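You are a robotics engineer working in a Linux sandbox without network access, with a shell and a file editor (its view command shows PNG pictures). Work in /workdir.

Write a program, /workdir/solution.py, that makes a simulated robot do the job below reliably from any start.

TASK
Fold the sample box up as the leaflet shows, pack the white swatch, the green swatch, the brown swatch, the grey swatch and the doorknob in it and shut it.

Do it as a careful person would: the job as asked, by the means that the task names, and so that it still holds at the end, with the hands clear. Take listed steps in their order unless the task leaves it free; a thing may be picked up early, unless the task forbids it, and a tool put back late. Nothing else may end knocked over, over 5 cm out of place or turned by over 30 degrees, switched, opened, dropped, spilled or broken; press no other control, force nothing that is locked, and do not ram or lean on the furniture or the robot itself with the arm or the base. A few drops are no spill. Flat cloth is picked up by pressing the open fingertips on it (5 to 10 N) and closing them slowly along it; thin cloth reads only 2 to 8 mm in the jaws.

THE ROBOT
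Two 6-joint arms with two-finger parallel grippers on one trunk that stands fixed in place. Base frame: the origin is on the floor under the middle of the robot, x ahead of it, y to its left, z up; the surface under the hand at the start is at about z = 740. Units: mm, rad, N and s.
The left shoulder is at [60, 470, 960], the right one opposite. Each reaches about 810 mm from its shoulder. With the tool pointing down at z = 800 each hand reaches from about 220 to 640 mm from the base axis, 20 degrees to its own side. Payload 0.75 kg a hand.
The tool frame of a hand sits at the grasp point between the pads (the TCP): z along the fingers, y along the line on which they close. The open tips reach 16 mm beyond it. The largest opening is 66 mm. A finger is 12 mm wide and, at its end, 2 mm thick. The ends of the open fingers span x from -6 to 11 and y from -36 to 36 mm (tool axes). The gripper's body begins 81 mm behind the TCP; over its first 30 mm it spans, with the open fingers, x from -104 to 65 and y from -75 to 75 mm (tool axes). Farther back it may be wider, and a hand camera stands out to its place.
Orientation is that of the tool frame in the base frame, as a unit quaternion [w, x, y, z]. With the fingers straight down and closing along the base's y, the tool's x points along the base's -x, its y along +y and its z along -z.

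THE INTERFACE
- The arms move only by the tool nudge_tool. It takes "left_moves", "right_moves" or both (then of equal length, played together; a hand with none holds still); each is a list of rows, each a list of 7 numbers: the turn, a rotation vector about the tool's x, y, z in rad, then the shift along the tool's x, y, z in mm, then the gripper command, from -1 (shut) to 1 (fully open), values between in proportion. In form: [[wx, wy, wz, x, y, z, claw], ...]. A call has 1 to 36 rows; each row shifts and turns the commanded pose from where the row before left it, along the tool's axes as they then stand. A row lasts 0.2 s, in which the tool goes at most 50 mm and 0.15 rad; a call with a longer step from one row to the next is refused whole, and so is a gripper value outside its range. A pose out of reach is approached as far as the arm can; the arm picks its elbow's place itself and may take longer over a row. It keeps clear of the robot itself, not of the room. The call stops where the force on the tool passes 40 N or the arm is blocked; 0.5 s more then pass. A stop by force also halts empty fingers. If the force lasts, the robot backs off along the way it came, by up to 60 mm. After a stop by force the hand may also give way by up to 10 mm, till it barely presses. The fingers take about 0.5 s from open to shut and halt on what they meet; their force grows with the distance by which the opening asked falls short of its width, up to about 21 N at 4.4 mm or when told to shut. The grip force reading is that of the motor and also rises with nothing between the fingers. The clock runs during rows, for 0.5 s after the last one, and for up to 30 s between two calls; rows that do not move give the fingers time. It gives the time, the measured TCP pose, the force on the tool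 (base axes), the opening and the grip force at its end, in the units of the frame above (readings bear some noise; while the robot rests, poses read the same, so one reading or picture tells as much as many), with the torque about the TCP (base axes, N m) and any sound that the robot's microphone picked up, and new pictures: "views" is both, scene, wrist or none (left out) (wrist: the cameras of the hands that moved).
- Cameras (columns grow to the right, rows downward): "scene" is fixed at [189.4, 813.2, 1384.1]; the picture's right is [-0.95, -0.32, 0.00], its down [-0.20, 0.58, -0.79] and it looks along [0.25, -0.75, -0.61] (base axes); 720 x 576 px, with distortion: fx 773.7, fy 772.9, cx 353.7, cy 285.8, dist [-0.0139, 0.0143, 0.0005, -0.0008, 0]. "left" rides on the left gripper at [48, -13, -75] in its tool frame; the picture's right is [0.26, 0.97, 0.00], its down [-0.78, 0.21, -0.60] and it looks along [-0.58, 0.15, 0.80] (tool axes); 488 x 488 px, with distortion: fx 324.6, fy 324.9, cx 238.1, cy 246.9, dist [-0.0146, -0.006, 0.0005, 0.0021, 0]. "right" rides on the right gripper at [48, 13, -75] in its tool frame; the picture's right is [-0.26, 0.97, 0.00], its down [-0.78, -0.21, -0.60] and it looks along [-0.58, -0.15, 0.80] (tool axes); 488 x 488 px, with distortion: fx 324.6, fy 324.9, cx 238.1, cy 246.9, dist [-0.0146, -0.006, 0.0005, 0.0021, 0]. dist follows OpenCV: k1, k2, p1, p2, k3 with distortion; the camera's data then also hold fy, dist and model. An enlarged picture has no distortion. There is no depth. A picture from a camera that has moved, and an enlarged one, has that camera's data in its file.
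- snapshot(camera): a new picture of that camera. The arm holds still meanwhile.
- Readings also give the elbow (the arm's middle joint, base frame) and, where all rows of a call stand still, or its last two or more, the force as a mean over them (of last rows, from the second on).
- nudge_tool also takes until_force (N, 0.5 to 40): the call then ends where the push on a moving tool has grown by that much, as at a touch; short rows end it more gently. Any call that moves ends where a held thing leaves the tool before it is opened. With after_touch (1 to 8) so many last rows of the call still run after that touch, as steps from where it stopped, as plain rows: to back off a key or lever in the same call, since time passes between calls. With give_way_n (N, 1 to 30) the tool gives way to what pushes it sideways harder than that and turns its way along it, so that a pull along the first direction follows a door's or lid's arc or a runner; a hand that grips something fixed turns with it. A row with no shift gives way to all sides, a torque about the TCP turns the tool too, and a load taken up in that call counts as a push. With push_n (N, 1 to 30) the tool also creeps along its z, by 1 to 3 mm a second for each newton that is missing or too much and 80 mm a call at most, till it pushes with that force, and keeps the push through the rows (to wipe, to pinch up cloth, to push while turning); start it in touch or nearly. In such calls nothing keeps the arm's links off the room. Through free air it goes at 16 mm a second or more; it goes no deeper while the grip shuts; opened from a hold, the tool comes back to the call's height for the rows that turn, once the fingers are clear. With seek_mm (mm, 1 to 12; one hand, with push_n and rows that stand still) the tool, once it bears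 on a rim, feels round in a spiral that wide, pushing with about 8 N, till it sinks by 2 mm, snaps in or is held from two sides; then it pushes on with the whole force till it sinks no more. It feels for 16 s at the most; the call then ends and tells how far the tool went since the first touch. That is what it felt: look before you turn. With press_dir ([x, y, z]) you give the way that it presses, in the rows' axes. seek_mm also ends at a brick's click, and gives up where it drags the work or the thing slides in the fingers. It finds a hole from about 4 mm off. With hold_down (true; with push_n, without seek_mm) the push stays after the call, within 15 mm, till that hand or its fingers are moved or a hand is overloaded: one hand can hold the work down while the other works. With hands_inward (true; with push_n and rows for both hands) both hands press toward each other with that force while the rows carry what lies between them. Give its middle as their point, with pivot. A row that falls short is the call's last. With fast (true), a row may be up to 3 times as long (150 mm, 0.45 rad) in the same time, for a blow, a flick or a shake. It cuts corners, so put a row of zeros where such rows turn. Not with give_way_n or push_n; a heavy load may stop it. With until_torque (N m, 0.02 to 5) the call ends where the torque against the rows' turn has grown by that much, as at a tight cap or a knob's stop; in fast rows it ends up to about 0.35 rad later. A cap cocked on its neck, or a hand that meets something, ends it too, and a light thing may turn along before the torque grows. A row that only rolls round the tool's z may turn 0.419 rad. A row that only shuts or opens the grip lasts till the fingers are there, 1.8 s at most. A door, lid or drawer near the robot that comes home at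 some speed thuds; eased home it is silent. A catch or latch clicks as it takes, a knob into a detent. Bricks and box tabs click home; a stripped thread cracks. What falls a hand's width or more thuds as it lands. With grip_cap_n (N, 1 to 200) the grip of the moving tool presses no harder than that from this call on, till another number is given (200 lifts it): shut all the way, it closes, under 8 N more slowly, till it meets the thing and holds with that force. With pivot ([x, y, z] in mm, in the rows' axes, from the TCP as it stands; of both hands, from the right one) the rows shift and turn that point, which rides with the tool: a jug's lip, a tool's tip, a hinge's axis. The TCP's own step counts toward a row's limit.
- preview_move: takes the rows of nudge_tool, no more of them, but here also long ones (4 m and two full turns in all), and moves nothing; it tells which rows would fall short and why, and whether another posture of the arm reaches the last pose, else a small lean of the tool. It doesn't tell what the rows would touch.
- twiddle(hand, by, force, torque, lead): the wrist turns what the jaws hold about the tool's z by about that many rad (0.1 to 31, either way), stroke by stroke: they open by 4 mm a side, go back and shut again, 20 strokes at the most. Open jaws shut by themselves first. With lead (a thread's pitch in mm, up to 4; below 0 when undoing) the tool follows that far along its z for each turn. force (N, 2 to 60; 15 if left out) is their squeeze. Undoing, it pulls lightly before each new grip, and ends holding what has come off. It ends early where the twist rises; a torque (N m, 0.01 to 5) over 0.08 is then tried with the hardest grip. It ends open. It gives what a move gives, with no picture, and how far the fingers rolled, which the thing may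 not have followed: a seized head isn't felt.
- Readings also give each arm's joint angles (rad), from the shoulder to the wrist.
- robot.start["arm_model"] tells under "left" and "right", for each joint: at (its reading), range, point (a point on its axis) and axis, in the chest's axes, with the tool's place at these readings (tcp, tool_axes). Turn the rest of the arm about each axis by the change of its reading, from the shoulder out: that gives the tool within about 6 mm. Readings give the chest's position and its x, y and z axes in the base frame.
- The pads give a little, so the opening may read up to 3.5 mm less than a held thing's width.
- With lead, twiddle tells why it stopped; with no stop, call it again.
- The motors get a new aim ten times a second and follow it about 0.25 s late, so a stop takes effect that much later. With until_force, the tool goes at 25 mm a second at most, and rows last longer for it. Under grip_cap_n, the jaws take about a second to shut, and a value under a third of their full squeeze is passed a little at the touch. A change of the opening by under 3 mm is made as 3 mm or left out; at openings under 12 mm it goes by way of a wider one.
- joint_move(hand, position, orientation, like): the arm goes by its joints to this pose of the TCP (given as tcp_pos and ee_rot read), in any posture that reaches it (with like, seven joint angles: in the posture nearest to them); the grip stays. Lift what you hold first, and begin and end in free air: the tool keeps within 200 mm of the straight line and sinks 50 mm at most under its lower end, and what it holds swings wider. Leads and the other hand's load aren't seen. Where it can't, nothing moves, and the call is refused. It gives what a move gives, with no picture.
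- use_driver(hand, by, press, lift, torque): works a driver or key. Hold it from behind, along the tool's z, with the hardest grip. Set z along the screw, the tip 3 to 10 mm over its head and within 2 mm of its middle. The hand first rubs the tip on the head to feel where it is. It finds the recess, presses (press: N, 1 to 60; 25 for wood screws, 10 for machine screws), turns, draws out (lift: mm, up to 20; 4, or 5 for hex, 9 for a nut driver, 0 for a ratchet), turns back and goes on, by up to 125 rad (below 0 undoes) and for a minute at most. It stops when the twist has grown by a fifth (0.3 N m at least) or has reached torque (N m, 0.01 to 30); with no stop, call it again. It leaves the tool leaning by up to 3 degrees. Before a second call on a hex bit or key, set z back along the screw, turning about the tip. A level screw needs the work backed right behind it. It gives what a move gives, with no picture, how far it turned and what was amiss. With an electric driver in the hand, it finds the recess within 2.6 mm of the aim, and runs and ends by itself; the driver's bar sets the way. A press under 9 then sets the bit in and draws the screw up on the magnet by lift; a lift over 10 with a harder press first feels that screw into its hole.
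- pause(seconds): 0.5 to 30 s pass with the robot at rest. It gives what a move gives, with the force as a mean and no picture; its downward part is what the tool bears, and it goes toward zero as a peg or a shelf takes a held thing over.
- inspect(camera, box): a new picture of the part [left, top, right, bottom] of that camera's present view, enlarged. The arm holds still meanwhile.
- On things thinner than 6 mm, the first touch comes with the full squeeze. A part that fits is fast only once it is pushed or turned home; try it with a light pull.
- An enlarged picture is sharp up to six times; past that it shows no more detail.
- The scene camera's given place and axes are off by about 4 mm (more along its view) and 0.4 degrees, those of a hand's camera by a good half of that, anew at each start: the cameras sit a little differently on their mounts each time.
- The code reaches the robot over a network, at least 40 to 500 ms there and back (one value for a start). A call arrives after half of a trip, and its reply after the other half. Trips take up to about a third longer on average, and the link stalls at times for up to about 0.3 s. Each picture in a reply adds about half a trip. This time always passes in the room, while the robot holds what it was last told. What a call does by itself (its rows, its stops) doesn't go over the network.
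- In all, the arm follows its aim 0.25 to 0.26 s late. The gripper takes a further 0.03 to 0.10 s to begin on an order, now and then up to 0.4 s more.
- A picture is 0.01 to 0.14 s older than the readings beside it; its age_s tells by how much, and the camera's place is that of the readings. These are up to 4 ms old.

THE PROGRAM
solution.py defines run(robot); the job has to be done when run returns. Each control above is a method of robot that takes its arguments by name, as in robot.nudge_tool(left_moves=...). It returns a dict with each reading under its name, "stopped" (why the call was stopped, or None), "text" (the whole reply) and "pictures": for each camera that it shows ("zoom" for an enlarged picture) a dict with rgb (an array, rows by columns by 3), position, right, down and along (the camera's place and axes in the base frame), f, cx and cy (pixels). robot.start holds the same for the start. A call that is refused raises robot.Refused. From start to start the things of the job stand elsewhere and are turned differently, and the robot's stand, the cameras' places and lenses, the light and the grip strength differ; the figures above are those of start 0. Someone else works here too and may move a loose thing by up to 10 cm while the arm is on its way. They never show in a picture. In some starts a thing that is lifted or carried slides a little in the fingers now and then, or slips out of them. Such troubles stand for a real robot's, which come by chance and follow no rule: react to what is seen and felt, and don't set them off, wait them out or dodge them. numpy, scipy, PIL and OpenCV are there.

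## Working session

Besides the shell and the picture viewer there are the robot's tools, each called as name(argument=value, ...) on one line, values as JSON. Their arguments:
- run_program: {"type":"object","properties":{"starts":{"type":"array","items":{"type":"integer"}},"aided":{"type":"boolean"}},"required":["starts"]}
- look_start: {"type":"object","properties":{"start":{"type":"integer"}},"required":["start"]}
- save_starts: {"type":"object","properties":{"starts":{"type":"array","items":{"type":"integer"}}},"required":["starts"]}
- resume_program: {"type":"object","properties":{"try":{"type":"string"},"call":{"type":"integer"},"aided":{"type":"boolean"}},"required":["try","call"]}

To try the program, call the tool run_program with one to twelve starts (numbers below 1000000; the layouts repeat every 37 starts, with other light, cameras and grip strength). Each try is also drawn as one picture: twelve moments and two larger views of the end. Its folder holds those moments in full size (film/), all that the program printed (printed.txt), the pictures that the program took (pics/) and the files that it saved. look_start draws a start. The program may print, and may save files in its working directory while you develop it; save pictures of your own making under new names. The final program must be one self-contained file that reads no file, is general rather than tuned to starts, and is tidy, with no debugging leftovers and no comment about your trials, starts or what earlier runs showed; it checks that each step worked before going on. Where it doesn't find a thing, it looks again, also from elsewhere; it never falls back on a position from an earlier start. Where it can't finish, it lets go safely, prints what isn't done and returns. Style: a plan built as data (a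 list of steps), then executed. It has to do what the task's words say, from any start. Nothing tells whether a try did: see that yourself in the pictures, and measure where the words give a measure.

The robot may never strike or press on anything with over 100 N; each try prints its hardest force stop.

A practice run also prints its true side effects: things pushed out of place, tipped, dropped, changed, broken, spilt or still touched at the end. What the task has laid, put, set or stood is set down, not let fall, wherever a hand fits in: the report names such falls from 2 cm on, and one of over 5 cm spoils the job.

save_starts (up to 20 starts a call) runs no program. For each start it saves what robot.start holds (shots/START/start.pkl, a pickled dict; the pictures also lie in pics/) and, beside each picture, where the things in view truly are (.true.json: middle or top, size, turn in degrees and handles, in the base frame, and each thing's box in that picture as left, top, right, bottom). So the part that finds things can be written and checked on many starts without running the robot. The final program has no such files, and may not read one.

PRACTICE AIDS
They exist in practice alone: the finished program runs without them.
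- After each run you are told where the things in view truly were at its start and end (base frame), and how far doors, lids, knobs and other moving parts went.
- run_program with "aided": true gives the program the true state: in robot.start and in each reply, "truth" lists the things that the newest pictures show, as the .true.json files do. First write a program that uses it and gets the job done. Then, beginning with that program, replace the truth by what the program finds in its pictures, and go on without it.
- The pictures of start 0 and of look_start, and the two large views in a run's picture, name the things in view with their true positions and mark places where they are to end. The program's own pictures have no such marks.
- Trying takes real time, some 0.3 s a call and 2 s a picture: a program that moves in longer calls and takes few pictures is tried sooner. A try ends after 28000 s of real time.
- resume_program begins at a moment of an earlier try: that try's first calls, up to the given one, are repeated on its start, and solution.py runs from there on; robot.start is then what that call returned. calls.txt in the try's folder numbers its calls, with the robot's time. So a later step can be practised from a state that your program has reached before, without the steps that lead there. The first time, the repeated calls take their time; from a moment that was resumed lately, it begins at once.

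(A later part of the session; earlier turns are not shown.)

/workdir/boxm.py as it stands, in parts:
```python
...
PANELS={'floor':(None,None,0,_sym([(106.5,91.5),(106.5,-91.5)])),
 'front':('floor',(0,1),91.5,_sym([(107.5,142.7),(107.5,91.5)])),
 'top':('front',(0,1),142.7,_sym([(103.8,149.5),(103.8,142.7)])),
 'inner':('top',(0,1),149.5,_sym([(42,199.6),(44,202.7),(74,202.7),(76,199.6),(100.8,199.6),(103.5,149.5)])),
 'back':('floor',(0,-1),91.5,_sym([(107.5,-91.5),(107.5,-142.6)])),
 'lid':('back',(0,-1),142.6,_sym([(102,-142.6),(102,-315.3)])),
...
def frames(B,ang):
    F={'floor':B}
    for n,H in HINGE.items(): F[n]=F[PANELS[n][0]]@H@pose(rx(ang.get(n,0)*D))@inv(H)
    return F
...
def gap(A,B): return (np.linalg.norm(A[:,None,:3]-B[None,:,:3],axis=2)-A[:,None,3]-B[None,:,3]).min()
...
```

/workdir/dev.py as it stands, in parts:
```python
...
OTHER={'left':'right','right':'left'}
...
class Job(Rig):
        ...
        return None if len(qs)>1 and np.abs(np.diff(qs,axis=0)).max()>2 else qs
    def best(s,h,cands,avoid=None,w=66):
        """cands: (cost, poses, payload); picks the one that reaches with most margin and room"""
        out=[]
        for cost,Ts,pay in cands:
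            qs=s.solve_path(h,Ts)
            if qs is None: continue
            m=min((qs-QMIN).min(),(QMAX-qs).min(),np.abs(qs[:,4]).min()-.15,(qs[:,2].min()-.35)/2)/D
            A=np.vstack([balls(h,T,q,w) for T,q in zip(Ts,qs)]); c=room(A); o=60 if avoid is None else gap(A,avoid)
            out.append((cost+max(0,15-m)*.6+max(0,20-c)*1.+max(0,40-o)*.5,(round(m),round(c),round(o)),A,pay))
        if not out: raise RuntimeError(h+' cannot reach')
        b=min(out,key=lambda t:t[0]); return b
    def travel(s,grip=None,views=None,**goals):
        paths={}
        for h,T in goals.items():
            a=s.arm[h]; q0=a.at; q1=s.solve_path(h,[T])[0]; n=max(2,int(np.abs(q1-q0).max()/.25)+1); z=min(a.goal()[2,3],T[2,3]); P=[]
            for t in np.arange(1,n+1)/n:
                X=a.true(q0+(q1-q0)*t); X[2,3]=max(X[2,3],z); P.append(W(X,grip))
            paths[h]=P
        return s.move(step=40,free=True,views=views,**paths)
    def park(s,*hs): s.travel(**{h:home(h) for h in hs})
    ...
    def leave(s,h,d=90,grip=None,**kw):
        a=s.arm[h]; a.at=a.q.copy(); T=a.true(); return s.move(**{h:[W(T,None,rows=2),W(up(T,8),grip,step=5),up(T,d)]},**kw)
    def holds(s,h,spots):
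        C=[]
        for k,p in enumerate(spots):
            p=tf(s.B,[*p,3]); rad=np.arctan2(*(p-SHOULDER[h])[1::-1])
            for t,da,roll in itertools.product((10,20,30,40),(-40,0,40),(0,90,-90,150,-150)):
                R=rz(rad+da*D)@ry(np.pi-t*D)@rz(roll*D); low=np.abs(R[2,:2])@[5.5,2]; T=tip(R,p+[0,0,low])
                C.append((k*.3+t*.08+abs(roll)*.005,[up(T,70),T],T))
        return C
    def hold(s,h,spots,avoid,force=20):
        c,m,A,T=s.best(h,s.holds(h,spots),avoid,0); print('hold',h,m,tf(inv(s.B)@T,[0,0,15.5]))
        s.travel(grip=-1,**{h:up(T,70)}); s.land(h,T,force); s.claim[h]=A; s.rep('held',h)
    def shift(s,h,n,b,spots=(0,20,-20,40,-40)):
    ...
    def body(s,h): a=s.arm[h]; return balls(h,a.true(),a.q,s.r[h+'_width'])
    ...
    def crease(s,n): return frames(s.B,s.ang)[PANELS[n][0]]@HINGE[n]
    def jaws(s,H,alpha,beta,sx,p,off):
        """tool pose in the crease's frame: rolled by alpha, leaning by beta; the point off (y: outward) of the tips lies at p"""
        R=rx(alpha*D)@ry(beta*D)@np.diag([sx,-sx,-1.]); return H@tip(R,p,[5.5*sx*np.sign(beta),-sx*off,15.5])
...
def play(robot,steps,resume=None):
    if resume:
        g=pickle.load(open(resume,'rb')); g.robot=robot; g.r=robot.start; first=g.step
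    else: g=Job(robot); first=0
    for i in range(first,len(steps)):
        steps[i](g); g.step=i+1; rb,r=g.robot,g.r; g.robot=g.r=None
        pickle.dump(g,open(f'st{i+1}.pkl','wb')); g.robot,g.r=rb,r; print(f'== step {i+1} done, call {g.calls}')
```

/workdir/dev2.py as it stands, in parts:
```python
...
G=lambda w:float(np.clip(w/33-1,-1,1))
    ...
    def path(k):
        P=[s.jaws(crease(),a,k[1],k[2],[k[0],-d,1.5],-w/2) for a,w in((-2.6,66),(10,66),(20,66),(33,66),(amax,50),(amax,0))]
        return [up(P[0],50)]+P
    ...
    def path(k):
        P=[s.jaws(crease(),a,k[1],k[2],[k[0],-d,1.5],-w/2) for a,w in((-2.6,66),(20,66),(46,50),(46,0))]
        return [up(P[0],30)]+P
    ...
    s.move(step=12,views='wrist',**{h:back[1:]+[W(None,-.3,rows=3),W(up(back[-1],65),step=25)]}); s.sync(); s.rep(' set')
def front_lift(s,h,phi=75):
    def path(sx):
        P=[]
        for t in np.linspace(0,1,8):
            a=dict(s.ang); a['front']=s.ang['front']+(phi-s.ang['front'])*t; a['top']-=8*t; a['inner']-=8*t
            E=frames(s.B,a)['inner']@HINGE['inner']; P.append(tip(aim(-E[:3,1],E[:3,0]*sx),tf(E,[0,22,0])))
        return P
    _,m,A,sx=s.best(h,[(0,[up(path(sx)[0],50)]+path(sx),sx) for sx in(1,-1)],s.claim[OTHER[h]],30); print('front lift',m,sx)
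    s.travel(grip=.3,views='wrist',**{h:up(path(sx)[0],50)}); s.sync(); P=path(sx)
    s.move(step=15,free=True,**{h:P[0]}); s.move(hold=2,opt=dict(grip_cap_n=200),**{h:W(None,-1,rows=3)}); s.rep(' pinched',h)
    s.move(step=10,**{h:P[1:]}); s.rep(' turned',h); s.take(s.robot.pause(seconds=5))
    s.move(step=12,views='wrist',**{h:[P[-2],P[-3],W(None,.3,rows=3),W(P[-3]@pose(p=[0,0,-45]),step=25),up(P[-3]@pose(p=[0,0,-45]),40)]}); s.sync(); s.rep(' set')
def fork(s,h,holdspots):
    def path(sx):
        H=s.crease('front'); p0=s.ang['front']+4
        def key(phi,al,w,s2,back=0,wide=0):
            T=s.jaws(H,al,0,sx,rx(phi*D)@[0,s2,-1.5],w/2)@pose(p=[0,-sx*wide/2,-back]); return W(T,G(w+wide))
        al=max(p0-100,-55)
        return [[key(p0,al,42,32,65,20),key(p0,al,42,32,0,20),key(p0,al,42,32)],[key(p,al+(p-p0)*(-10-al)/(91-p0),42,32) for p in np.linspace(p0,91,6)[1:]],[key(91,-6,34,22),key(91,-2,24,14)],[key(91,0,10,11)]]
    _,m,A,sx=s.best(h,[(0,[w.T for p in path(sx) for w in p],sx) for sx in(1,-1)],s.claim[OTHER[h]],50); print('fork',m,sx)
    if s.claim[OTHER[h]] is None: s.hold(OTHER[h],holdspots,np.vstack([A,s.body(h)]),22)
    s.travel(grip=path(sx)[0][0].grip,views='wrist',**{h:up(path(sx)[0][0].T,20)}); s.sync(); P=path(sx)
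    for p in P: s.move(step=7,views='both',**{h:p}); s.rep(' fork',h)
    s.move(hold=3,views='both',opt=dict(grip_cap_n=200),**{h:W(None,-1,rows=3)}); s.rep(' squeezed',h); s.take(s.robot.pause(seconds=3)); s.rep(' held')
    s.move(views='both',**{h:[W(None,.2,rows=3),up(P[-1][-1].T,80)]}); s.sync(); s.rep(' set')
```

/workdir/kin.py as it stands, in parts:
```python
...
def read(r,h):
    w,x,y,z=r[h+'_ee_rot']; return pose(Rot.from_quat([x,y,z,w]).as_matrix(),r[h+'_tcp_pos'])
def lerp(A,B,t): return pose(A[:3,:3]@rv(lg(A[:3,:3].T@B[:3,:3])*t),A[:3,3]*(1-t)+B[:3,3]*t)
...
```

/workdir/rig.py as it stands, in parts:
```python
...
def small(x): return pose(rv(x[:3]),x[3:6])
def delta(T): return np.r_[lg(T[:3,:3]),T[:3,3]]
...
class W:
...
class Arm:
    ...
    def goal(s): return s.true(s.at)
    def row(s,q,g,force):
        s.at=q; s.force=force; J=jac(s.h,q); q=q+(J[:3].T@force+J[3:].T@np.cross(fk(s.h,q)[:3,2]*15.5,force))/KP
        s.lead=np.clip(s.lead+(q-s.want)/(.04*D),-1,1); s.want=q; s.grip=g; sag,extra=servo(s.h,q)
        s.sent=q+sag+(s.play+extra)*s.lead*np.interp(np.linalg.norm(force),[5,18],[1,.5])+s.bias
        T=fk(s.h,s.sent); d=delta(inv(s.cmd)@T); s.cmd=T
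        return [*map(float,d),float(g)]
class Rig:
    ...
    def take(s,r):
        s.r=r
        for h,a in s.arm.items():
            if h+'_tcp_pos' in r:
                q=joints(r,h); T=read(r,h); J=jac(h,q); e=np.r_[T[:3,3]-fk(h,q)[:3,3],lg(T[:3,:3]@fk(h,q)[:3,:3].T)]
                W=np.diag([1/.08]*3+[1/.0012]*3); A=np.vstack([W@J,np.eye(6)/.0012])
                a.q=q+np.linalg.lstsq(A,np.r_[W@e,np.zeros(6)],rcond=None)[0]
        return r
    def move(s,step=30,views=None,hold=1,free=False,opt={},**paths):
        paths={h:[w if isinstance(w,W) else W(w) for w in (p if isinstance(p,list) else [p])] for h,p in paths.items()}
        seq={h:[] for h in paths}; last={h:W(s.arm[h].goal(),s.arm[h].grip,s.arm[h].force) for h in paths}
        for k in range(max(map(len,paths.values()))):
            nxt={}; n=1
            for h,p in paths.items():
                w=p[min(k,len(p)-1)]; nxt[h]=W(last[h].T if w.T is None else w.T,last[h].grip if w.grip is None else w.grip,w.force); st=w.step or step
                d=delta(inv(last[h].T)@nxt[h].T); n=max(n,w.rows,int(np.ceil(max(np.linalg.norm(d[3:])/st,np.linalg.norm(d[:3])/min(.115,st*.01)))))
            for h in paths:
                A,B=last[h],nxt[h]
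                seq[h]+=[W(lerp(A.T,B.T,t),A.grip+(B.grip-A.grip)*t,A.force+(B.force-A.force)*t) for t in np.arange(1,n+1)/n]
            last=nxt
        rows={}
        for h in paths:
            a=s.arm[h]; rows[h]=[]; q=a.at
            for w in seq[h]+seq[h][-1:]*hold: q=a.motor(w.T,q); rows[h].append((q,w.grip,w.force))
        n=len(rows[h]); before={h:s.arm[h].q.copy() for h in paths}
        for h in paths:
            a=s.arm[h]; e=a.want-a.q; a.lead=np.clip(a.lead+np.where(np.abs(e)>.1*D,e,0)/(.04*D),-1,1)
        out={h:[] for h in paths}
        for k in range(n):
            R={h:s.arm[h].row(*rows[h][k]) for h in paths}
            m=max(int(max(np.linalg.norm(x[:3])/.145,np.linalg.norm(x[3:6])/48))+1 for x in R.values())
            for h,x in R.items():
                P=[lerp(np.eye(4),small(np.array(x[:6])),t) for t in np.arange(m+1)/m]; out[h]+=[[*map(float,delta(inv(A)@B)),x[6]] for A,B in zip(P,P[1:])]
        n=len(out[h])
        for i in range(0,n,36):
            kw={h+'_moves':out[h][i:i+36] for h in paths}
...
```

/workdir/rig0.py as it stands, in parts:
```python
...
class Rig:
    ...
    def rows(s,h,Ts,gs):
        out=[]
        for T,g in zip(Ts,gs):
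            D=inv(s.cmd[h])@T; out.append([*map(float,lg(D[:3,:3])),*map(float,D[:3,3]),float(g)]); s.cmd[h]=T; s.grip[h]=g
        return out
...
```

resume_program(try="025_start0", call=40, aided=true)

```text
start 0: the program crashed; ended at 457 s after 129 calls; force stops 0; side effects: none; picture: runs/029_start0/film.png
truly, at the start (base frame, mm): sample box middle [403.0, 48.0, 741.0], turned 162.0 degrees; white swatch middle [587.0, 275.0, 749.0], turned 50.0 degrees; sample box inside top [402.0, 47.0, 743.0], turned 162.0 degrees; green swatch middle [374.0, 354.0, 749.0], turned -99.0 degrees; brown swatch middle [550.0, 411.0, 749.0], turned 48.0 degrees; grey swatch middle [320.0, -428.0, 749.0], turned -66.0 degrees; doorknob middle [465.0, -490.0, 751.0], turned -36.0 degrees; sample box back wall middle [367.0, -63.0, 741.0], turned to -0.0 degrees (shut 90.0, open 0.0); sample box right front ear middle [313.0, 200.0, 741.0], turned to -0.0 degrees (shut 90.0, open 0.0); sample box lid middle [333.0, -170.0, 741.0], turned to 0.0 degrees (shut 90.0, open 0.0); sample box right side middle [277.0, 89.0, 741.0], turned to 0.0 degrees (shut 90.0, open 0.0); sample box right back ear middle [241.0, -23.0, 741.0], turned to 0.0 degrees (shut 90.0, open 0.0); sample box right lid wing middle [216.0, -136.0, 741.0], turned to 0.0 degrees (shut 90.0, open 0.0); sample box front wall middle [439.0, 160.0, 741.0], turned to -0.0 degrees (shut 90.0, open 0.0); sample box wall top middle [447.0, 187.0, 741.0], turned to -0.0 degrees (shut 90.0, open 0.0); sample box inner wall middle [456.0, 214.0, 741.0], turned to -0.0 degrees (shut 90.0, open 0.0)
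truly, at the end (base frame, mm): sample box middle [414.0, 22.0, 742.0], turned -180.0 degrees; white swatch middle [587.0, 275.0, 749.0], turned 50.0 degrees; sample box inside top [414.0, 20.0, 743.0], turned -180.0 degrees; green swatch middle [374.0, 354.0, 749.0], turned -99.0 degrees; brown swatch middle [550.0, 411.0, 749.0], turned 48.0 degrees; grey swatch middle [320.0, -428.0, 749.0], turned -66.0 degrees; sample box inner wall middle [414.0, 173.0, 768.0], turned to 71.1 degrees (shut 90.0, open 0.0); sample box wall top middle [414.0, 168.0, 742.0], turned to 14.1 degrees (shut 90.0, open 0.0); sample box front wall middle [414.0, 139.0, 742.0], turned to -0.0 degrees (shut 90.0, open 0.0); sample box right front ear middle [329.0, 117.0, 773.0], turned to 75.7 degrees (shut 90.0, open 0.0); sample box left front ear middle [501.0, 117.0, 774.0], turned to 75.9 degrees (shut 90.0, open 0.0); sample box right side middle [302.0, 22.0, 766.0], turned to 76.3 degrees (shut 90.0, open 0.0); sample box left side middle [528.0, 22.0, 766.0], turned to 73.3 degrees (shut 90.0, open 0.0); sample box lid flap middle [415.0, -315.0, 742.0], turned to 0.0 degrees (shut 90.0, open 0.0); sample box right lid wing middle [293.0, -211.0, 742.0], turned to 0.2 degrees (shut 90.0, open 0.0); sample box right back ear middle [329.0, -74.0, 773.0], turned to 75.2 degrees (shut 90.0, open 0.0)
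truly, parts that move: sample box back wall turns from 90 (shut) to 0 (open) degrees: -0 at the start, -0.8 to 0.5 on the way, -0 at the end; sample box right front ear turns from 90 (shut) to 0 (open) degrees: -0 at the start, -0.7 to 130.3 on the way, 75.7 at the end; sample box lid turns from 90 (shut) to 0 (open) degrees: 0 at the start, 0 to 0.2 on the way, 0.1 at the end; sample box right side turns from 90 (shut) to 0 (open) degrees: 0 at the start, 0 to 90.5 on the way, 76.3 at the end; sample box right back ear turns from 90 (shut) to 0 (open) degrees: 0 at the start, -0.8 to 130 on the way, 75.2 at the end; sample box right lid wing turns from 90 (shut) to 0 (open) degrees: 0 at the start, 0 to 0.2 on the way, 0.2 at the end; sample box front wall turns from 90 (shut) to 0 (open) degrees: -0 at the start, -0.1 to 0.6 on the way, -0 at the end; sample box wall top turns from 90 (shut) to 0 (open) degrees: -0 at the start, -0 to 31 on the way, 14.1 at the end
ear far back ear (12, 45, 60) 1
hold left (30, 34, 61) [  0. 115.   4.]
held [ -1. 116.   2.] w0 f[-2  1 12] box[401, 12, 742] y-14 t0 nFE=76 fFE=76 nS=78 fS=72 nBE=75
 pinched [ 107. -130.   15.] w2 f[-6 -9  2] box[401, 12, 742] y-14 t0 nFE=76 fFE=76 fW=0 fS=89
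 turned [ 72. -57.  15.] w2 f[ -8 -13   1] box[401, 12, 742] y-14 t0 fBE=128 fS=89 nFE=76 fFE=76 nS=78
 set box[401, 12, 742] y-14 t0 fBE=75 nFE=76 fFE=76 fS=73 nS=78
== step 8 done, call 136
shift (30, 22, 60)
pinched [-112.    1.   24.] w2 f[-3  4  3] box[401, 13, 741] y-14 t0 nS=77 nBE=75 nFE=75 fFE=76 fBE=75
moved [-103.   -7.   26.] w2 f[-6  9  2] box[411, 29, 743] y0 t1 nS=76 nBE=75 nFE=75 B=-0 fFE=76 fBE=75
shifted box[411, 29, 742] y0 t0 nS=76 nBE=75 nFE=75 fFE=76 fBE=75
fold top (4, -9, 60) (-15, 0, 1) reach 430 back 0.0
  48 d5: shut w58/59 up w55/56 al41 tip[-6.6  1.1] f[14. 25.] g6 th 48 set 15
  64 d7: shut w57/58 up w52/54 al45 tip[-7.   1.5] f[15. 27.] g6 th 67 set 27
  131 d8: shut w54/54 up w8/7 al46 tip[-6.8  0.9] f[16. 24.] g11 th 149 set 85
done box[414, 22, 742] y0 t0 I=71 T=14 nFE=76 fFE=76 nS=76 fS=73
== step 9 done, call 169
Traceback (most recent call last):
  File "solution.py", line 5, in run
    play(robot,[0]*3+[
    ~~~~^^^^^^^^^^^^^^
  File "/workdir/dev.py", line 151, in play
    steps[i](g); g.step=i+1; rb,r=g.robot,g.r; g.robot=g.r=None
    ~~~~~~~~^^^
  File "solution.py", line 12, in <lambda>
    lambda g:front_lift(g,'left'),
             ~~~~~~~~~~^^^^^^^^^^
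  File "/workdir/dev2.py", line 99, in front_lift
    _,m,A,sx=s.best(h,[(0,[up(path(sx)[0],50)]+path(sx),sx) for sx in(1,-1)],s.claim[OTHER[h]],30); print('front lift',m,sx)
             ~~~~~~^^^^^^^^^^^^^^^^^^^^^^^^^^^^^^^^^^^^^^^^^^^^^^^^^^^^^^^^^^^^^^^^^^^^^^^^^^^^^^^
  File "/workdir/dev.py", line 37, in best
    if not out: raise RuntimeError(h+' cannot reach')
                ^^^^^^^^^^^^^^^^^^^^^^^^^^^^^^^^^^^^^
RuntimeError: left cannot reach
```

```bash
cd /workdir; sed -i "s/def front_lift(s,h,phi=75)/def front_lift(s,h,phi=72)/; s/a\['top'\]-=8\*t; a\['inner'\]-=8\*t/a['top']-=10*t; a['inner']-=10*t/" dev2.py
cat > solution.py <<'EOF'
import sys; sys.path.insert(0,'/workdir')
from dev2 import *
LID=[(0,-200),(0,-230),(0,-170)]; FL=[(0,115),(0,70),(0,40)]
def run(robot):
    play(robot,[0]*9+[
      lambda g:(g.shift('left','near side',np.array([420,10,-15*D])),front_lift(g,'left')),
      lambda g:fork(g,'left',LID),
      ],'/workdir/runs/029_start0/st9.pkl')
EOF
```

```text
(no output)
```

resume_program(try="029_start0", call=169, aided=true)

```text
start 0: the program crashed; ended at 469 s after 5 calls; force stops 0; side effects: none; picture: runs/030_start0/film.png
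truly, at the start (base frame, mm): sample box middle [403.0, 48.0, 741.0], turned 162.0 degrees; white swatch middle [587.0, 275.0, 749.0], turned 50.0 degrees; sample box inside top [402.0, 47.0, 743.0], turned 162.0 degrees; green swatch middle [374.0, 354.0, 749.0], turned -99.0 degrees; brown swatch middle [550.0, 411.0, 749.0], turned 48.0 degrees; grey swatch middle [320.0, -428.0, 749.0], turned -66.0 degrees; doorknob middle [465.0, -490.0, 751.0], turned -36.0 degrees; sample box back wall middle [367.0, -63.0, 741.0], turned to -0.0 degrees (shut 90.0, open 0.0); sample box right front ear middle [313.0, 200.0, 741.0], turned to -0.0 degrees (shut 90.0, open 0.0); sample box lid middle [333.0, -170.0, 741.0], turned to 0.0 degrees (shut 90.0, open 0.0); sample box right side middle [277.0, 89.0, 741.0], turned to 0.0 degrees (shut 90.0, open 0.0); sample box right back ear middle [241.0, -23.0, 741.0], turned to 0.0 degrees (shut 90.0, open 0.0); sample box right lid wing middle [216.0, -136.0, 741.0], turned to 0.0 degrees (shut 90.0, open 0.0); sample box front wall middle [439.0, 160.0, 741.0], turned to -0.0 degrees (shut 90.0, open 0.0); sample box wall top middle [447.0, 187.0, 741.0], turned to -0.0 degrees (shut 90.0, open 0.0); sample box inner wall middle [456.0, 214.0, 741.0], turned to -0.0 degrees (shut 90.0, open 0.0)
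truly, at the end (base frame, mm): sample box middle [421.0, 10.0, 742.0], turned 166.0 degrees; white swatch middle [587.0, 275.0, 749.0], turned 50.0 degrees; sample box inside top [421.0, 9.0, 743.0], turned 166.0 degrees; green swatch middle [374.0, 354.0, 749.0], turned -99.0 degrees; brown swatch middle [550.0, 411.0, 749.0], turned 48.0 degrees; grey swatch middle [320.0, -428.0, 749.0], turned -66.0 degrees; doorknob middle [465.0, -490.0, 751.0], turned -36.0 degrees; sample box right side middle [312.0, 38.0, 766.0], turned to 76.0 degrees (shut 90.0, open 0.0); sample box right back ear middle [314.0, -61.0, 773.0], turned to 75.2 degrees (shut 90.0, open 0.0); sample box right front ear middle [363.0, 124.0, 773.0], turned to 75.7 degrees (shut 90.0, open 0.0); sample box back wall middle [392.0, -103.0, 742.0], turned to -0.1 degrees (shut 90.0, open 0.0); sample box front wall middle [450.0, 124.0, 742.0], turned to 0.0 degrees (shut 90.0, open 0.0); sample box inner wall middle [459.0, 157.0, 768.0], turned to 71.0 degrees (shut 90.0, open 0.0); sample box wall top middle [458.0, 152.0, 742.0], turned to 14.1 degrees (shut 90.0, open 0.0); sample box left front ear middle [529.0, 81.0, 774.0], turned to 75.8 degrees (shut 90.0, open 0.0); sample box left back ear middle [482.0, -104.0, 774.0], turned to 74.5 degrees (shut 90.0, open 0.0)
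truly, parts that move: sample box back wall turns from 90 (shut) to 0 (open) degrees: -0 at the start, -0.8 to 0.5 on the way, -0.1 at the end; sample box right front ear turns from 90 (shut) to 0 (open) degrees: -0 at the start, -0.7 to 130.3 on the way, 75.7 at the end; sample box lid turns from 90 (shut) to 0 (open) degrees: 0 at the start, 0 to 0.2 on the way, 0.1 at the end; sample box right side turns from 90 (shut) to 0 (open) degrees: 0 at the start, 0 to 90.5 on the way, 76 at the end; sample box right back ear turns from 90 (shut) to 0 (open) degrees: 0 at the start, -0.8 to 130 on the way, 75.2 at the end; sample box right lid wing turns from 90 (shut) to 0 (open) degrees: 0 at the start, 0 to 0.2 on the way, 0.2 at the end; sample box front wall turns from 90 (shut) to 0 (open) degrees: -0 at the start, -0.1 to 0.6 on the way, 0 at the end; sample box wall top turns from 90 (shut) to 0 (open) degrees: -0 at the start, -0 to 31 on the way, 14.1 at the end
shift (29, 26, 60)
pinched [-111.    0.   25.] w2 f[-4 10  3] box[416, 21, 742] y0 t0 nS=76 nFE=76 nBE=75 T=14 I=71 fFE=76 fBE=74
moved [-101.   18.   26.] w2 f[  4 -10  -5] box[421, 10, 742] y-14 t0 nS=76 nFE=76 nBE=75 B=-1 T=14 I=71 fFE=76 fBE=74
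shifted box[421, 10, 742] y-14 t0 nS=76 nBE=75 nFE=76 I=71 T=14 fFE=76 fBE=74
Traceback (most recent call last):
  File "solution.py", line 5, in run
    play(robot,[0]*9+[
    ~~~~^^^^^^^^^^^^^^
  File "/workdir/dev.py", line 151, in play
    steps[i](g); g.step=i+1; rb,r=g.robot,g.r; g.robot=g.r=None
    ~~~~~~~~^^^
  File "solution.py", line 6, in <lambda>
    lambda g:(g.shift('left','near side',np.array([420,10,-15*D])),front_lift(g,'left')),
                                                                   ~~~~~~~~~~^^^^^^^^^^
  File "/workdir/dev2.py", line 99, in front_lift
    _,m,A,sx=s.best(h,[(0,[up(path(sx)[0],50)]+path(sx),sx) for sx in(1,-1)],s.claim[OTHER[h]],30); print('front lift',m,sx)
             ~~~~~~^^^^^^^^^^^^^^^^^^^^^^^^^^^^^^^^^^^^^^^^^^^^^^^^^^^^^^^^^^^^^^^^^^^^^^^^^^^^^^^
  File "/workdir/dev.py", line 37, in best
    if not out: raise RuntimeError(h+' cannot reach')
                ^^^^^^^^^^^^^^^^^^^^^^^^^^^^^^^^^^^^^
RuntimeError: left cannot reach
```

```bash
cd /workdir; sed -i 's/np.array(\[420,10,-15\*D\])/np.array([400,75,0.])/' solution.py
```

```text
(no output)
```

resume_program(try="029_start0", call=169, aided=true)

```text
start 0: the program ran to its end; ended at 528 s after 24 calls; force stops 1, the hardest at 40 N; side effects: none; picture: runs/031_start0/film.png
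truly, at the start (base frame, mm): sample box middle [403.0, 48.0, 741.0], turned 162.0 degrees; white swatch middle [587.0, 275.0, 749.0], turned 50.0 degrees; sample box inside top [402.0, 47.0, 743.0], turned 162.0 degrees; green swatch middle [374.0, 354.0, 749.0], turned -99.0 degrees; brown swatch middle [550.0, 411.0, 749.0], turned 48.0 degrees; grey swatch middle [320.0, -428.0, 749.0], turned -66.0 degrees; doorknob middle [465.0, -490.0, 751.0], turned -36.0 degrees; sample box back wall middle [367.0, -63.0, 741.0], turned to -0.0 degrees (shut 90.0, open 0.0); sample box right front ear middle [313.0, 200.0, 741.0], turned to -0.0 degrees (shut 90.0, open 0.0); sample box lid middle [333.0, -170.0, 741.0], turned to 0.0 degrees (shut 90.0, open 0.0); sample box right side middle [277.0, 89.0, 741.0], turned to 0.0 degrees (shut 90.0, open 0.0); sample box right back ear middle [241.0, -23.0, 741.0], turned to 0.0 degrees (shut 90.0, open 0.0); sample box right lid wing middle [216.0, -136.0, 741.0], turned to 0.0 degrees (shut 90.0, open 0.0); sample box front wall middle [439.0, 160.0, 741.0], turned to -0.0 degrees (shut 90.0, open 0.0); sample box wall top middle [447.0, 187.0, 741.0], turned to -0.0 degrees (shut 90.0, open 0.0); sample box inner wall middle [456.0, 214.0, 741.0], turned to -0.0 degrees (shut 90.0, open 0.0)
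truly, at the end (base frame, mm): sample box middle [398.0, -14.0, 742.0], turned -180.0 degrees; white swatch middle [587.0, 275.0, 749.0], turned 50.0 degrees; sample box inside top [398.0, -16.0, 743.0], turned -180.0 degrees; green swatch middle [374.0, 354.0, 749.0], turned -99.0 degrees; brown swatch middle [550.0, 411.0, 749.0], turned 48.0 degrees; grey swatch middle [320.0, -428.0, 749.0], turned -66.0 degrees; sample box back wall middle [398.0, -132.0, 742.0], turned to -0.0 degrees (shut 90.0, open 0.0); sample box lid middle [398.0, -244.0, 741.0], turned to 0.0 degrees (shut 90.0, open 0.0); sample box inner wall middle [398.0, 137.0, 768.0], turned to 71.1 degrees (shut 90.0, open 0.0); sample box right back ear middle [311.0, -110.0, 773.0], turned to 75.0 degrees (shut 90.0, open 0.0); sample box left back ear middle [485.0, -110.0, 774.0], turned to 74.2 degrees (shut 90.0, open 0.0); sample box wall top middle [398.0, 132.0, 742.0], turned to 14.1 degrees (shut 90.0, open 0.0); sample box front wall middle [398.0, 103.0, 741.0], turned to -0.0 degrees (shut 90.0, open 0.0); sample box left front ear middle [484.0, 81.0, 774.0], turned to 75.4 degrees (shut 90.0, open 0.0); sample box right front ear middle [312.0, 81.0, 773.0], turned to 75.2 degrees (shut 90.0, open 0.0); sample box right lid wing middle [276.0, -247.0, 742.0], turned to 0.2 degrees (shut 90.0, open 0.0)
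truly, parts that move: sample box back wall turns from 90 (shut) to 0 (open) degrees: -0 at the start, -0.4 to 5.4 on the way, -0 at the end; sample box right front ear turns from 90 (shut) to 0 (open) degrees: -0 at the start, -0 to 75.7 on the way, 75.2 at the end; sample box lid turns from 90 (shut) to 0 (open) degrees: 0 at the start, 0 to 0 on the way, 0 at the end; sample box right side turns from 90 (shut) to 0 (open) degrees: 0 at the start, 0 to 76.3 on the way, 75.1 at the end; sample box right back ear turns from 90 (shut) to 0 (open) degrees: 0 at the start, 0 to 75.2 on the way, 75 at the end; sample box right lid wing turns from 90 (shut) to 0 (open) degrees: 0 at the start, 0 to 0.2 on the way, 0.2 at the end; sample box front wall turns from 90 (shut) to 0 (open) degrees: -0 at the start, -0.2 to 5.4 on the way, -0 at the end; sample box wall top turns from 90 (shut) to 0 (open) degrees: -0 at the start, -0 to 19.2 on the way, 14.1 at the end
shift (29, 13, 60)
pinched [-113.   -0.   24.] w2 f[0 0 5] box[414, 22, 742] y0 t0 nS=76 nBE=75 nFE=76 I=71 fFE=76 fBE=74 fS=73
moved [-126.   51.   28.] w2 f[  4 -10  -6] box[400, 72, 743] y0 t1 nS=75 nBE=75 nFE=76 I=71 fFE=76 fBE=74 fS=73
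shifted box[400, 72, 742] y0 t0 nS=75 nFE=76 nBE=75 I=71 fFE=76 fBE=74 fS=73
front lift (10, 53, 60) 1
 pinched [  1. 150.  25.] w2 f[-7  4  2] box[401, 71, 742] y0 t0 I=71 T=14 nFE=76 fFE=76 nS=75 fS=73 nBE=75 fBE=74
 turned [ 1. 93. 71.] w2 f[-10  13   2] box[401, 37, 763] y0 t10 I=101 F=5 T=19 nFE=76 fFE=76 nS=75 fS=73 nBE=75 fBE=74 B=5
 set box[401, 49, 742] y0 t0 I=71 nFE=75 fFE=76 T=14 nS=75 fS=73 nBE=75 fBE=74
== step 10 done, call 180
fork (28, -3, 60) -1
hold right (32, 34, 118) [   0. -200.    4.]
held [   0. -200.    7.] w0 f[ 1  0 19] box[402, 50, 742] y0 t0 fW=0 nBE=75 fBE=74 I=71 nFE=75 fFE=76
STOP stopped in row 15 (left hand): the force on the tool passed its limit at 40 N (the readings are from after the
 fork [ 10. 132.  23.] w59 f[1 0 0] box[404, 47, 742] y-1 t0 I=61 T=12 fFE=76 nFE=75 fW=0
 fork [ 2. 73. 44.] w42 f[-6  7  2] box[398, -19, 742] y0 t0 I=64 T=12 F=1 nBE=75 fFE=76 nFE=75 nS=75
 fork [ 3. 81. 24.] w24 f[-6  7  1] box[398, -20, 742] y0 t0 I=65 T=12 F=1 nBE=75 fFE=76 nFE=75 nS=75
 fork [ 4. 85. 21.] w9 f[-3  4  3] box[398, -21, 742] y0 t0 I=66 T=12 F=1 nBE=75 fFE=76 nFE=75 nS=75
 squeezed [ 3. 86. 21.] w2 f[-6  6  2] box[398, -14, 742] y0 t0 I=74 T=15 fFE=75 nBE=75 nFE=75 nS=75
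 held box[398, -14, 742] y0 t0 I=74 T=15 fFE=75 nBE=75 nFE=75 nS=75
 set box[398, -14, 742] y0 t0 I=71 nBE=75 fBE=74 T=14 fFE=75 nFE=75
== step 11 done, call 193
```

```bash
cd /workdir; python3 - <<'EOF'
s=open('boxm.py').read()
s+='''
def _cloud(poly):
    lo,hi=poly.min(0),poly.max(0); g=np.stack(np.meshgrid(*[np.linspace(a+.5,b-.5,int((b-a)/12)+2) for a,b in zip(lo,hi)]),-1).reshape(-1,2)
    g=g[[cv2.pointPolygonTest(poly.astype('f4'),tuple(map(float,p)),True)>-2 for p in g]]; return np.c_[g,np.full(len(g),1.5)]
CLOUD={n:_cloud(p[3]) for n,p in PANELS.items()}
def cloud(B,ang,skip=()):
    F=frames(B,ang); P=np.vstack([tf(F[n],c) for n,c in CLOUD.items() if n not in skip]); P=P[P[:,2]>TABLE+10]; return np.c_[P,np.full(len(P),1.5)]
'''
open('boxm.py','w').write(s)
s=open('dev.py').read()
s=s.replace("def best(s,h,cands,avoid=None,w=66):","def best(s,h,cands,avoid=None,w=66,skip=None):")
s=s.replace("        out=[]\n        for cost,Ts,pay in cands:","        out=[]; card=None if skip is None else cloud(s.B,s.ang,skip)\n        for cost,Ts,pay in cands:")
s=s.replace("out.append((cost+max(0,15-m)*.6+max(0,20-c)*1.+max(0,40-o)*.5,(round(m),round(c),round(o)),A,pay))","k=gap(A,card) if card is not None and len(card) else 99\n            out.append((cost+max(0,15-m)*.6+max(0,20-c)*1.+max(0,40-o)*.5+max(0,10-k)*2,(round(m),round(c),round(o),round(k)),A,pay))")
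s=s.replace("s.best(h,s.holds(h,spots),avoid,0)","s.best(h,s.holds(h,spots),avoid,0,())").replace("(-40,0,40),(0,90","(-40,-20,0,20,40),(0,90")
open('dev.py','w').write(s)
s=open('dev2.py').read()
s=s.replace("print('front lift',m,sx)\n","print('front lift',m,sx)\n    s.hold(OTHER[h],[(0,-60),(0,-45),(0,-75)],np.vstack([A,s.body(h)]),22)\n")
open('dev2.py','w').write(s)
EOF
sed -i "s/lambda g:(g.shift('left','near side',np.array(\[400,75,0.\])),front_lift(g,'left')),/lambda g:(g.shift('left','near side',np.array([400,75,0.])),g.park('left')),lambda g:front_lift(g,'left'),/" solution.py
```

```text
(no output)
```

resume_program(try="029_start0", call=169, aided=true)

```text
start 0: the program ran to its end; ended at 542 s after 26 calls; force stops 0; side effects: none; picture: runs/032_start0/film.png
truly, at the start (base frame, mm): sample box middle [403.0, 48.0, 741.0], turned 162.0 degrees; white swatch middle [587.0, 275.0, 749.0], turned 50.0 degrees; sample box inside top [402.0, 47.0, 743.0], turned 162.0 degrees; green swatch middle [374.0, 354.0, 749.0], turned -99.0 degrees; brown swatch middle [550.0, 411.0, 749.0], turned 48.0 degrees; grey swatch middle [320.0, -428.0, 749.0], turned -66.0 degrees; doorknob middle [465.0, -490.0, 751.0], turned -36.0 degrees; sample box back wall middle [367.0, -63.0, 741.0], turned to -0.0 degrees (shut 90.0, open 0.0); sample box right front ear middle [313.0, 200.0, 741.0], turned to -0.0 degrees (shut 90.0, open 0.0); sample box lid middle [333.0, -170.0, 741.0], turned to 0.0 degrees (shut 90.0, open 0.0); sample box right side middle [277.0, 89.0, 741.0], turned to 0.0 degrees (shut 90.0, open 0.0); sample box right back ear middle [241.0, -23.0, 741.0], turned to 0.0 degrees (shut 90.0, open 0.0); sample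 box right lid wing middle [216.0, -136.0, 741.0], turned to 0.0 degrees (shut 90.0, open 0.0); sample box front wall middle [439.0, 160.0, 741.0], turned to -0.0 degrees (shut 90.0, open 0.0); sample box wall top middle [447.0, 187.0, 741.0], turned to -0.0 degrees (shut 90.0, open 0.0); sample box inner wall middle [456.0, 214.0, 741.0], turned to -0.0 degrees (shut 90.0, open 0.0)
truly, at the end (base frame, mm): sample box middle [404.0, 36.0, 742.0], turned 179.0 degrees; white swatch middle [587.0, 275.0, 749.0], turned 50.0 degrees; sample box inside top [404.0, 34.0, 743.0], turned 179.0 degrees; green swatch middle [374.0, 354.0, 749.0], turned -99.0 degrees; brown swatch middle [550.0, 411.0, 749.0], turned 48.0 degrees; grey swatch middle [320.0, -428.0, 749.0], turned -66.0 degrees; sample box inner wall middle [406.0, 168.0, 804.0], turned to 47.1 degrees (shut 90.0, open 0.0); sample box back wall middle [403.0, -82.0, 742.0], turned to -0.0 degrees (shut 90.0, open 0.0); sample box wall top middle [406.0, 169.0, 776.0], turned to 11.8 degrees (shut 90.0, open 0.0); sample box left back ear middle [493.0, -62.0, 775.0], turned to 74.1 degrees (shut 90.0, open 0.0); sample box right back ear middle [315.0, -59.0, 774.0], turned to 74.8 degrees (shut 90.0, open 0.0); sample box front wall middle [406.0, 147.0, 758.0], turned to 39.1 degrees (shut 90.0, open 0.0); sample box left side middle [520.0, 34.0, 765.0], turned to 68.6 degrees (shut 90.0, open 0.0); sample box left front ear middle [495.0, 130.0, 776.0], turned to 75.8 degrees (shut 90.0, open 0.0); sample box right front ear middle [319.0, 132.0, 774.0], turned to 75.7 degrees (shut 90.0, open 0.0); sample box right side middle [290.0, 37.0, 766.0], turned to 72.8 degrees (shut 90.0, open 0.0)
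truly, parts that move: sample box back wall turns from 90 (shut) to 0 (open) degrees: -0 at the start, -0.1 to 4.5 on the way, -0 at the end; sample box right front ear turns from 90 (shut) to 0 (open) degrees: -0 at the start, -0 to 82.6 on the way, 75.7 at the end; sample box lid turns from 90 (shut) to 0 (open) degrees: 0 at the start, -0.2 to 0 on the way, -0 at the end; sample box right side turns from 90 (shut) to 0 (open) degrees: 0 at the start, 0 to 76.3 on the way, 72.8 at the end; sample box right back ear turns from 90 (shut) to 0 (open) degrees: 0 at the start, 0 to 75.2 on the way, 74.8 at the end; sample box right lid wing turns from 90 (shut) to 0 (open) degrees: 0 at the start, 0 to 0.2 on the way, 0.2 at the end; sample box front wall turns from 90 (shut) to 0 (open) degrees: -0 at the start, -0 to 70.4 on the way, 39.1 at the end; sample box wall top turns from 90 (shut) to 0 (open) degrees: -0 at the start, -0 to 14.7 on the way, 11.8 at the end
shift (29, 13, 60, 99)
pinched [-113.   -1.   27.] w2 f[  4 -10   0] box[414, 22, 742] y0 t0 nS=76 nBE=75 nFE=76 I=71 fBE=74 fFE=76 fS=73
moved [-126.   51.   27.] w2 f[ 3 -9  0] box[401, 73, 742] y0 t0 nS=76 nBE=75 nFE=76 I=71 fBE=74 fFE=76 fS=73
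shifted box[401, 73, 742] y0 t0 nS=76 nFE=76 nBE=75 I=71 fFE=76 fBE=74 fS=73
== step 10 done, call 175
front lift (10, 53, 60, 99) 1
hold right (21, 25, 11, 26) [ -0.  -75.    6.7]
held [  2. -75.   7.] w0 f[-1 -2 21] box[401, 73, 741] y0 t0 fBE=74 nBE=75 fS=73 nS=76 fW=0 fFE=76
 pinched [ -2. 152.  23.] w2 f[-2  0  4] box[401, 73, 741] y0 t0 I=71 T=14 fBE=74 nBE=75 nFE=76 fFE=76 fS=73
 turned [ 1. 97. 69.] w2 f[-11  15   3] box[403, 73, 743] y-1 t1 I=59 B=1 T=15 F=64 fBE=74 nBE=75 nFE=81 fFE=79 fS=71
 set box[403, 72, 741] y-1 t0 fBE=74 nBE=75 I=63 T=13 fS=71 nS=74 F=35 nFE=76
== step 11 done, call 187
fork (29, 15, 86, 99) -1
STOP stopped in row 17 (left hand): the held thing left the tool; the commanded pose is now the measured one
 fork [  3. 109.  33.] w43 f[ 3 -1  0] box[403, 73, 741] y-1 t0 I=55 T=10 F=34 fBE=74 nBE=75 nFE=76 fS=71 nS=74
 fork [ 7. 78. 43.] w42 f[-7 10  1] box[405, 68, 749] y-2 t5 T=11 F=66 I=58 B=4 fFE=80 nFE=81 nBE=75 fS=70 nS=74
STOP stopped in row 4 (left hand): the held thing left the tool; the commanded pose is now the measured one
 fork [ 6. 81. 25.] w24 f[ 2 -1 -3] box[406, 44, 745] y0 t2 F=52 T=11 I=57 B=2 fFE=76 nFE=76 nBE=75 fS=69 nS=74
 fork [ 6. 82. 24.] w11 f[-6  5  3] box[406, 48, 742] y-1 t0 T=9 F=66 I=36 fFE=79 nFE=81 nBE=75 fS=69 nS=73
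 squeezed [ 6. 82. 24.] w8 f[ 2 -1  4] box[405, 50, 741] y-1 t0 T=10 F=70 I=28 fFE=81 nFE=82 nBE=75 fS=69 nS=73
 held box[405, 50, 741] y-1 t0 T=10 F=70 I=28 fFE=81 nFE=83 nBE=75 fS=69 nS=73
 set box[404, 36, 742] y-1 t0 I=47 T=12 fBE=74 nBE=75 F=39 fS=69 fFE=76 nFE=76 nS=73
== step 12 done, call 195
```

```bash
cd /workdir; python3 - <<'EOF'
s=open('rig.py').read()
a=s.index("        out={h:[] for h in paths}"); b=s.index("        for h in paths:\n            if np.linalg.norm((s.arm[h].goal()")
s=s[:a]+'''        k=0
        while k<n:
            out={h:[] for h in paths}; idx=[]
            while k<n and len(idx)<=33:
                R={h:s.arm[h].row(*rows[h][k]) for h in paths}
                m=max(int(max(np.linalg.norm(x[:3])/.145,np.linalg.norm(x[3:6])/48))+1 for x in R.values()); idx+=[k]*m; k+=1
                for h,x in R.items():
                    P=[lerp(np.eye(4),small(np.array(x[:6])),t) for t in np.arange(m+1)/m]; out[h]+=[[*map(float,delta(inv(A)@B)),x[6]] for A,B in zip(P,P[1:])]
            r=s.take(s.robot.nudge_tool(**{h+'_moves':out[h] for h in paths},**({'views':views} if views and k>=n else {}),**opt))
            if r['stopped']:
                print('STOP',r['stopped'][:90])
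                for h in paths: a=s.arm[h]; a.cmd=fk(h,a.q); a.want=a.q.copy(); a.at=a.q.copy(); a.lead[:]=0; a.force=np.zeros(3)
                if 'left the tool' not in r['stopped']: return r
                k=min(idx[min(int(r['stopped'].split('row ')[1].split()[0]),len(idx))-1],n-1)
'''+s[b:]
open('rig.py','w').write(s)
s=open('dev2.py').read()
a=s.index("def fork("); b=s.index("    _,m,A,sx=s.best(h,[(0,[w.T for p in path(sx) for w in p]")
s=s[:a]+'''def fork(s,h,holdspots):
    def path(sx):
        H=s.crease('front'); p0=s.ang['front']+3; T0,V0=s.ang['top'],s.ang['top']+s.ang['inner']
        def touch(phi,V,s1,s2):
            t=T0+(90-T0)*(V-V0)/(180-V0)*(V>V0)
            return rx(phi*D)@([0,51.2,0]+rx(t*D)@[0,6.8,0]+rx(V*D)@[0,s1,-1.5]),rx(phi*D)@[0,s2,-1.5]
        def key(phi,V,s1,s2,al=None,w=None):
            L,Tr=touch(phi,V,s1,s2); d=Tr-L
            if al is None: al,w=np.arctan2(d[2],d[1])/D,np.linalg.norm(d)
            return W(s.jaws(H,al,0,sx,L,-w/2),G(w))
        s2=next(x for x in range(32,48) if x==47 or (lambda L,Tr:np.arctan2(*(Tr-L)[:0:-1]))(*touch(p0,125,27,x))>-56*D)
        L,Tr=touch(p0,125,27,s2); al=np.arctan2(*(Tr-L)[:0:-1])/D; w=np.linalg.norm(Tr-L); print('  s2 %d al %.0f w %.0f'%(s2,al,w))
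        return [[key(p0,V,27,0,al,w+12) for V in np.linspace(V0-30,125,6)]+[key(p0,125,27,s2)],
            [key(p0+(92-p0)*t,125,27+4*t,s2+(35-s2)*t) for t in np.linspace(0,1,7)[1:]],[key(92,140,34,28),key(92,155,37,20)],[key(91,176,40,13)]]
'''+s[b:]
s=s.replace("    if s.claim[OTHER[h]] is None: s.hold(OTHER[h],holdspots,np.vstack([A,s.body(h)]),22)\n    s.travel(grip=path","    s.hold(OTHER[h],holdspots,np.vstack([A,s.body(h)]),22)\n    s.travel(grip=path")
open('dev2.py','w').write(s)
EOF
cat > solution.py <<'EOF'
import sys; sys.path.insert(0,'/workdir')
from dev2 import *
def run(robot):
    play(robot,[0]*11+[
      lambda g:(g.park('left'),g.leave('right',50),g.claim.update(right=None),fork(g,'left',[(0,-30),(0,-45)])),
      ],'/workdir/runs/032_start0/st11.pkl')
EOF
```

```text
(no output)
```

resume_program(try="032_start0", call=187, aided=true)

```text
start 0: the program ran to its end; ended at 557 s after 16 calls; force stops 2, the hardest at 40 N; side effects: sample box is still touched; picture: runs/033_start0/film.png
truly, at the start (base frame, mm): sample box middle [403.0, 48.0, 741.0], turned 162.0 degrees; white swatch middle [587.0, 275.0, 749.0], turned 50.0 degrees; sample box inside top [402.0, 47.0, 743.0], turned 162.0 degrees; green swatch middle [374.0, 354.0, 749.0], turned -99.0 degrees; brown swatch middle [550.0, 411.0, 749.0], turned 48.0 degrees; grey swatch middle [320.0, -428.0, 749.0], turned -66.0 degrees; doorknob middle [465.0, -490.0, 751.0], turned -36.0 degrees; sample box back wall middle [367.0, -63.0, 741.0], turned to -0.0 degrees (shut 90.0, open 0.0); sample box right front ear middle [313.0, 200.0, 741.0], turned to -0.0 degrees (shut 90.0, open 0.0); sample box lid middle [333.0, -170.0, 741.0], turned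 to 0.0 degrees (shut 90.0, open 0.0); sample box right side middle [277.0, 89.0, 741.0], turned to 0.0 degrees (shut 90.0, open 0.0); sample box right back ear middle [241.0, -23.0, 741.0], turned to 0.0 degrees (shut 90.0, open 0.0); sample box right lid wing middle [216.0, -136.0, 741.0], turned to 0.0 degrees (shut 90.0, open 0.0); sample box front wall middle [439.0, 160.0, 741.0], turned to -0.0 degrees (shut 90.0, open 0.0); sample box wall top middle [447.0, 187.0, 741.0], turned to -0.0 degrees (shut 90.0, open 0.0); sample box inner wall middle [456.0, 214.0, 741.0], turned to -0.0 degrees (shut 90.0, open 0.0)
truly, at the end (base frame, mm): sample box middle [406.0, 47.0, 742.0], turned 178.0 degrees; white swatch middle [587.0, 275.0, 749.0], turned 50.0 degrees; sample box inside top [406.0, 45.0, 743.0], turned 178.0 degrees; green swatch middle [374.0, 354.0, 749.0], turned -99.0 degrees; brown swatch middle [550.0, 411.0, 749.0], turned 48.0 degrees; grey swatch middle [320.0, -428.0, 749.0], turned -66.0 degrees; sample box inner wall middle [409.0, 156.0, 804.0], turned to 71.7 degrees (shut 90.0, open 0.0); sample box wall top middle [410.0, 173.0, 784.0], turned to 14.3 degrees (shut 90.0, open 0.0); sample box back wall middle [403.0, -71.0, 741.0], turned to -0.0 degrees (shut 90.0, open 0.0); sample box front wall middle [409.0, 155.0, 761.0], turned to 49.6 degrees (shut 90.0, open 0.0); sample box right back ear middle [319.0, -46.0, 772.0], turned to 75.0 degrees (shut 90.0, open 0.0); sample box right side middle [295.0, 50.0, 767.0], turned to 78.9 degrees (shut 90.0, open 0.0); sample box left side middle [520.0, 43.0, 766.0], turned to 73.4 degrees (shut 90.0, open 0.0); sample box right front ear middle [326.0, 143.0, 772.0], turned to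 78.0 degrees (shut 90.0, open 0.0); sample box left front ear middle [495.0, 134.0, 774.0], turned to 86.1 degrees (shut 90.0, open 0.0); sample box lid middle [400.0, -182.0, 741.0], turned to 0.0 degrees (shut 90.0, open 0.0)
truly, parts that move: sample box back wall turns from 90 (shut) to 0 (open) degrees: -0 at the start, -0.1 to 1 on the way, -0 at the end; sample box right front ear turns from 90 (shut) to 0 (open) degrees: -0 at the start, -0 to 90.2 on the way, 78 at the end; sample box lid turns from 90 (shut) to 0 (open) degrees: 0 at the start, -0.2 to 0 on the way, 0 at the end; sample box right side turns from 90 (shut) to 0 (open) degrees: 0 at the start, 0 to 81 on the way, 78.9 at the end; sample box right back ear turns from 90 (shut) to 0 (open) degrees: 0 at the start, 0 to 75.2 on the way, 75 at the end; sample box right lid wing turns from 90 (shut) to 0 (open) degrees: 0 at the start, 0 to 0.2 on the way, 0.2 at the end; sample box front wall turns from 90 (shut) to 0 (open) degrees: -0 at the start, -0 to 89.5 on the way, 49.6 at the end; sample box wall top turns from 90 (shut) to 0 (open) degrees: -0 at the start, -0 to 20.4 on the way, 14.3 at the end
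  s2 40 al -55 w 30
  s2 40 al -55 w 30
fork (29, 18, 60, 99) -1
hold right (18, 25, 46, 21) [ -0.  -45.    6.7]
held [  1. -44.   7.] w0 f[ 3  3 19] box[403, 73, 741] y-1 t0 fBE=74 nBE=75 fS=71 nS=74 F=35 fFE=76 nFE=76 I=63
  s2 40 al -55 w 30
  s2 40 al -55 w 30
  s2 40 al -55 w 30
 fork [  3. 118.  40.] w32 f[-3  5 -2] box[403, 73, 741] y-1 t0 T=17 I=93 F=41 fBE=74 nFE=81 nBE=75 fS=71 nS=74
 fork [ 4. 78. 50.] w32 f[-12  12  18] box[403, 73, 741] y-1 t0 T=15 I=87 F=90 nFE=90 nBE=75 fS=92 nS=81
STOP stopped in row 5 (left hand): the force on the tool passed its limit at 40 N (the readings
 fork [ 6. 75. 51.] w41 f[ 2 -1  1] box[404, 73, 741] y-1 t0 I=86 T=16 F=87 fBE=74 nBE=75 nFE=89 fS=86 nS=80
STOP stopped in row 7 (left hand): the force on the tool passed its limit at 40 N (the readings
 fork [11. 73. 55.] w21 f[ 1 -1  4] box[406, 63, 741] y-1 t0 T=20 I=82 F=88 fBE=74 nBE=75 nFE=89 fS=87 nS=80
 squeezed [13. 73. 61.] w0 f[ 0  0 -3] box[407, 56, 741] y-2 t0 I=78 T=16 F=71 fFE=86 nBE=75 nFE=85 fBE=74 nS=80 fS=75
 held box[407, 56, 741] y-2 t0 I=78 T=16 F=69 fFE=84 nBE=75 nFE=84 fBE=74 nS=80 fS=75
 set box[406, 47, 742] y-2 t0 I=72 T=14 F=50 nBE=75 nS=79 fS=73 nFE=78 fFE=86
== step 12 done, call 203
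```

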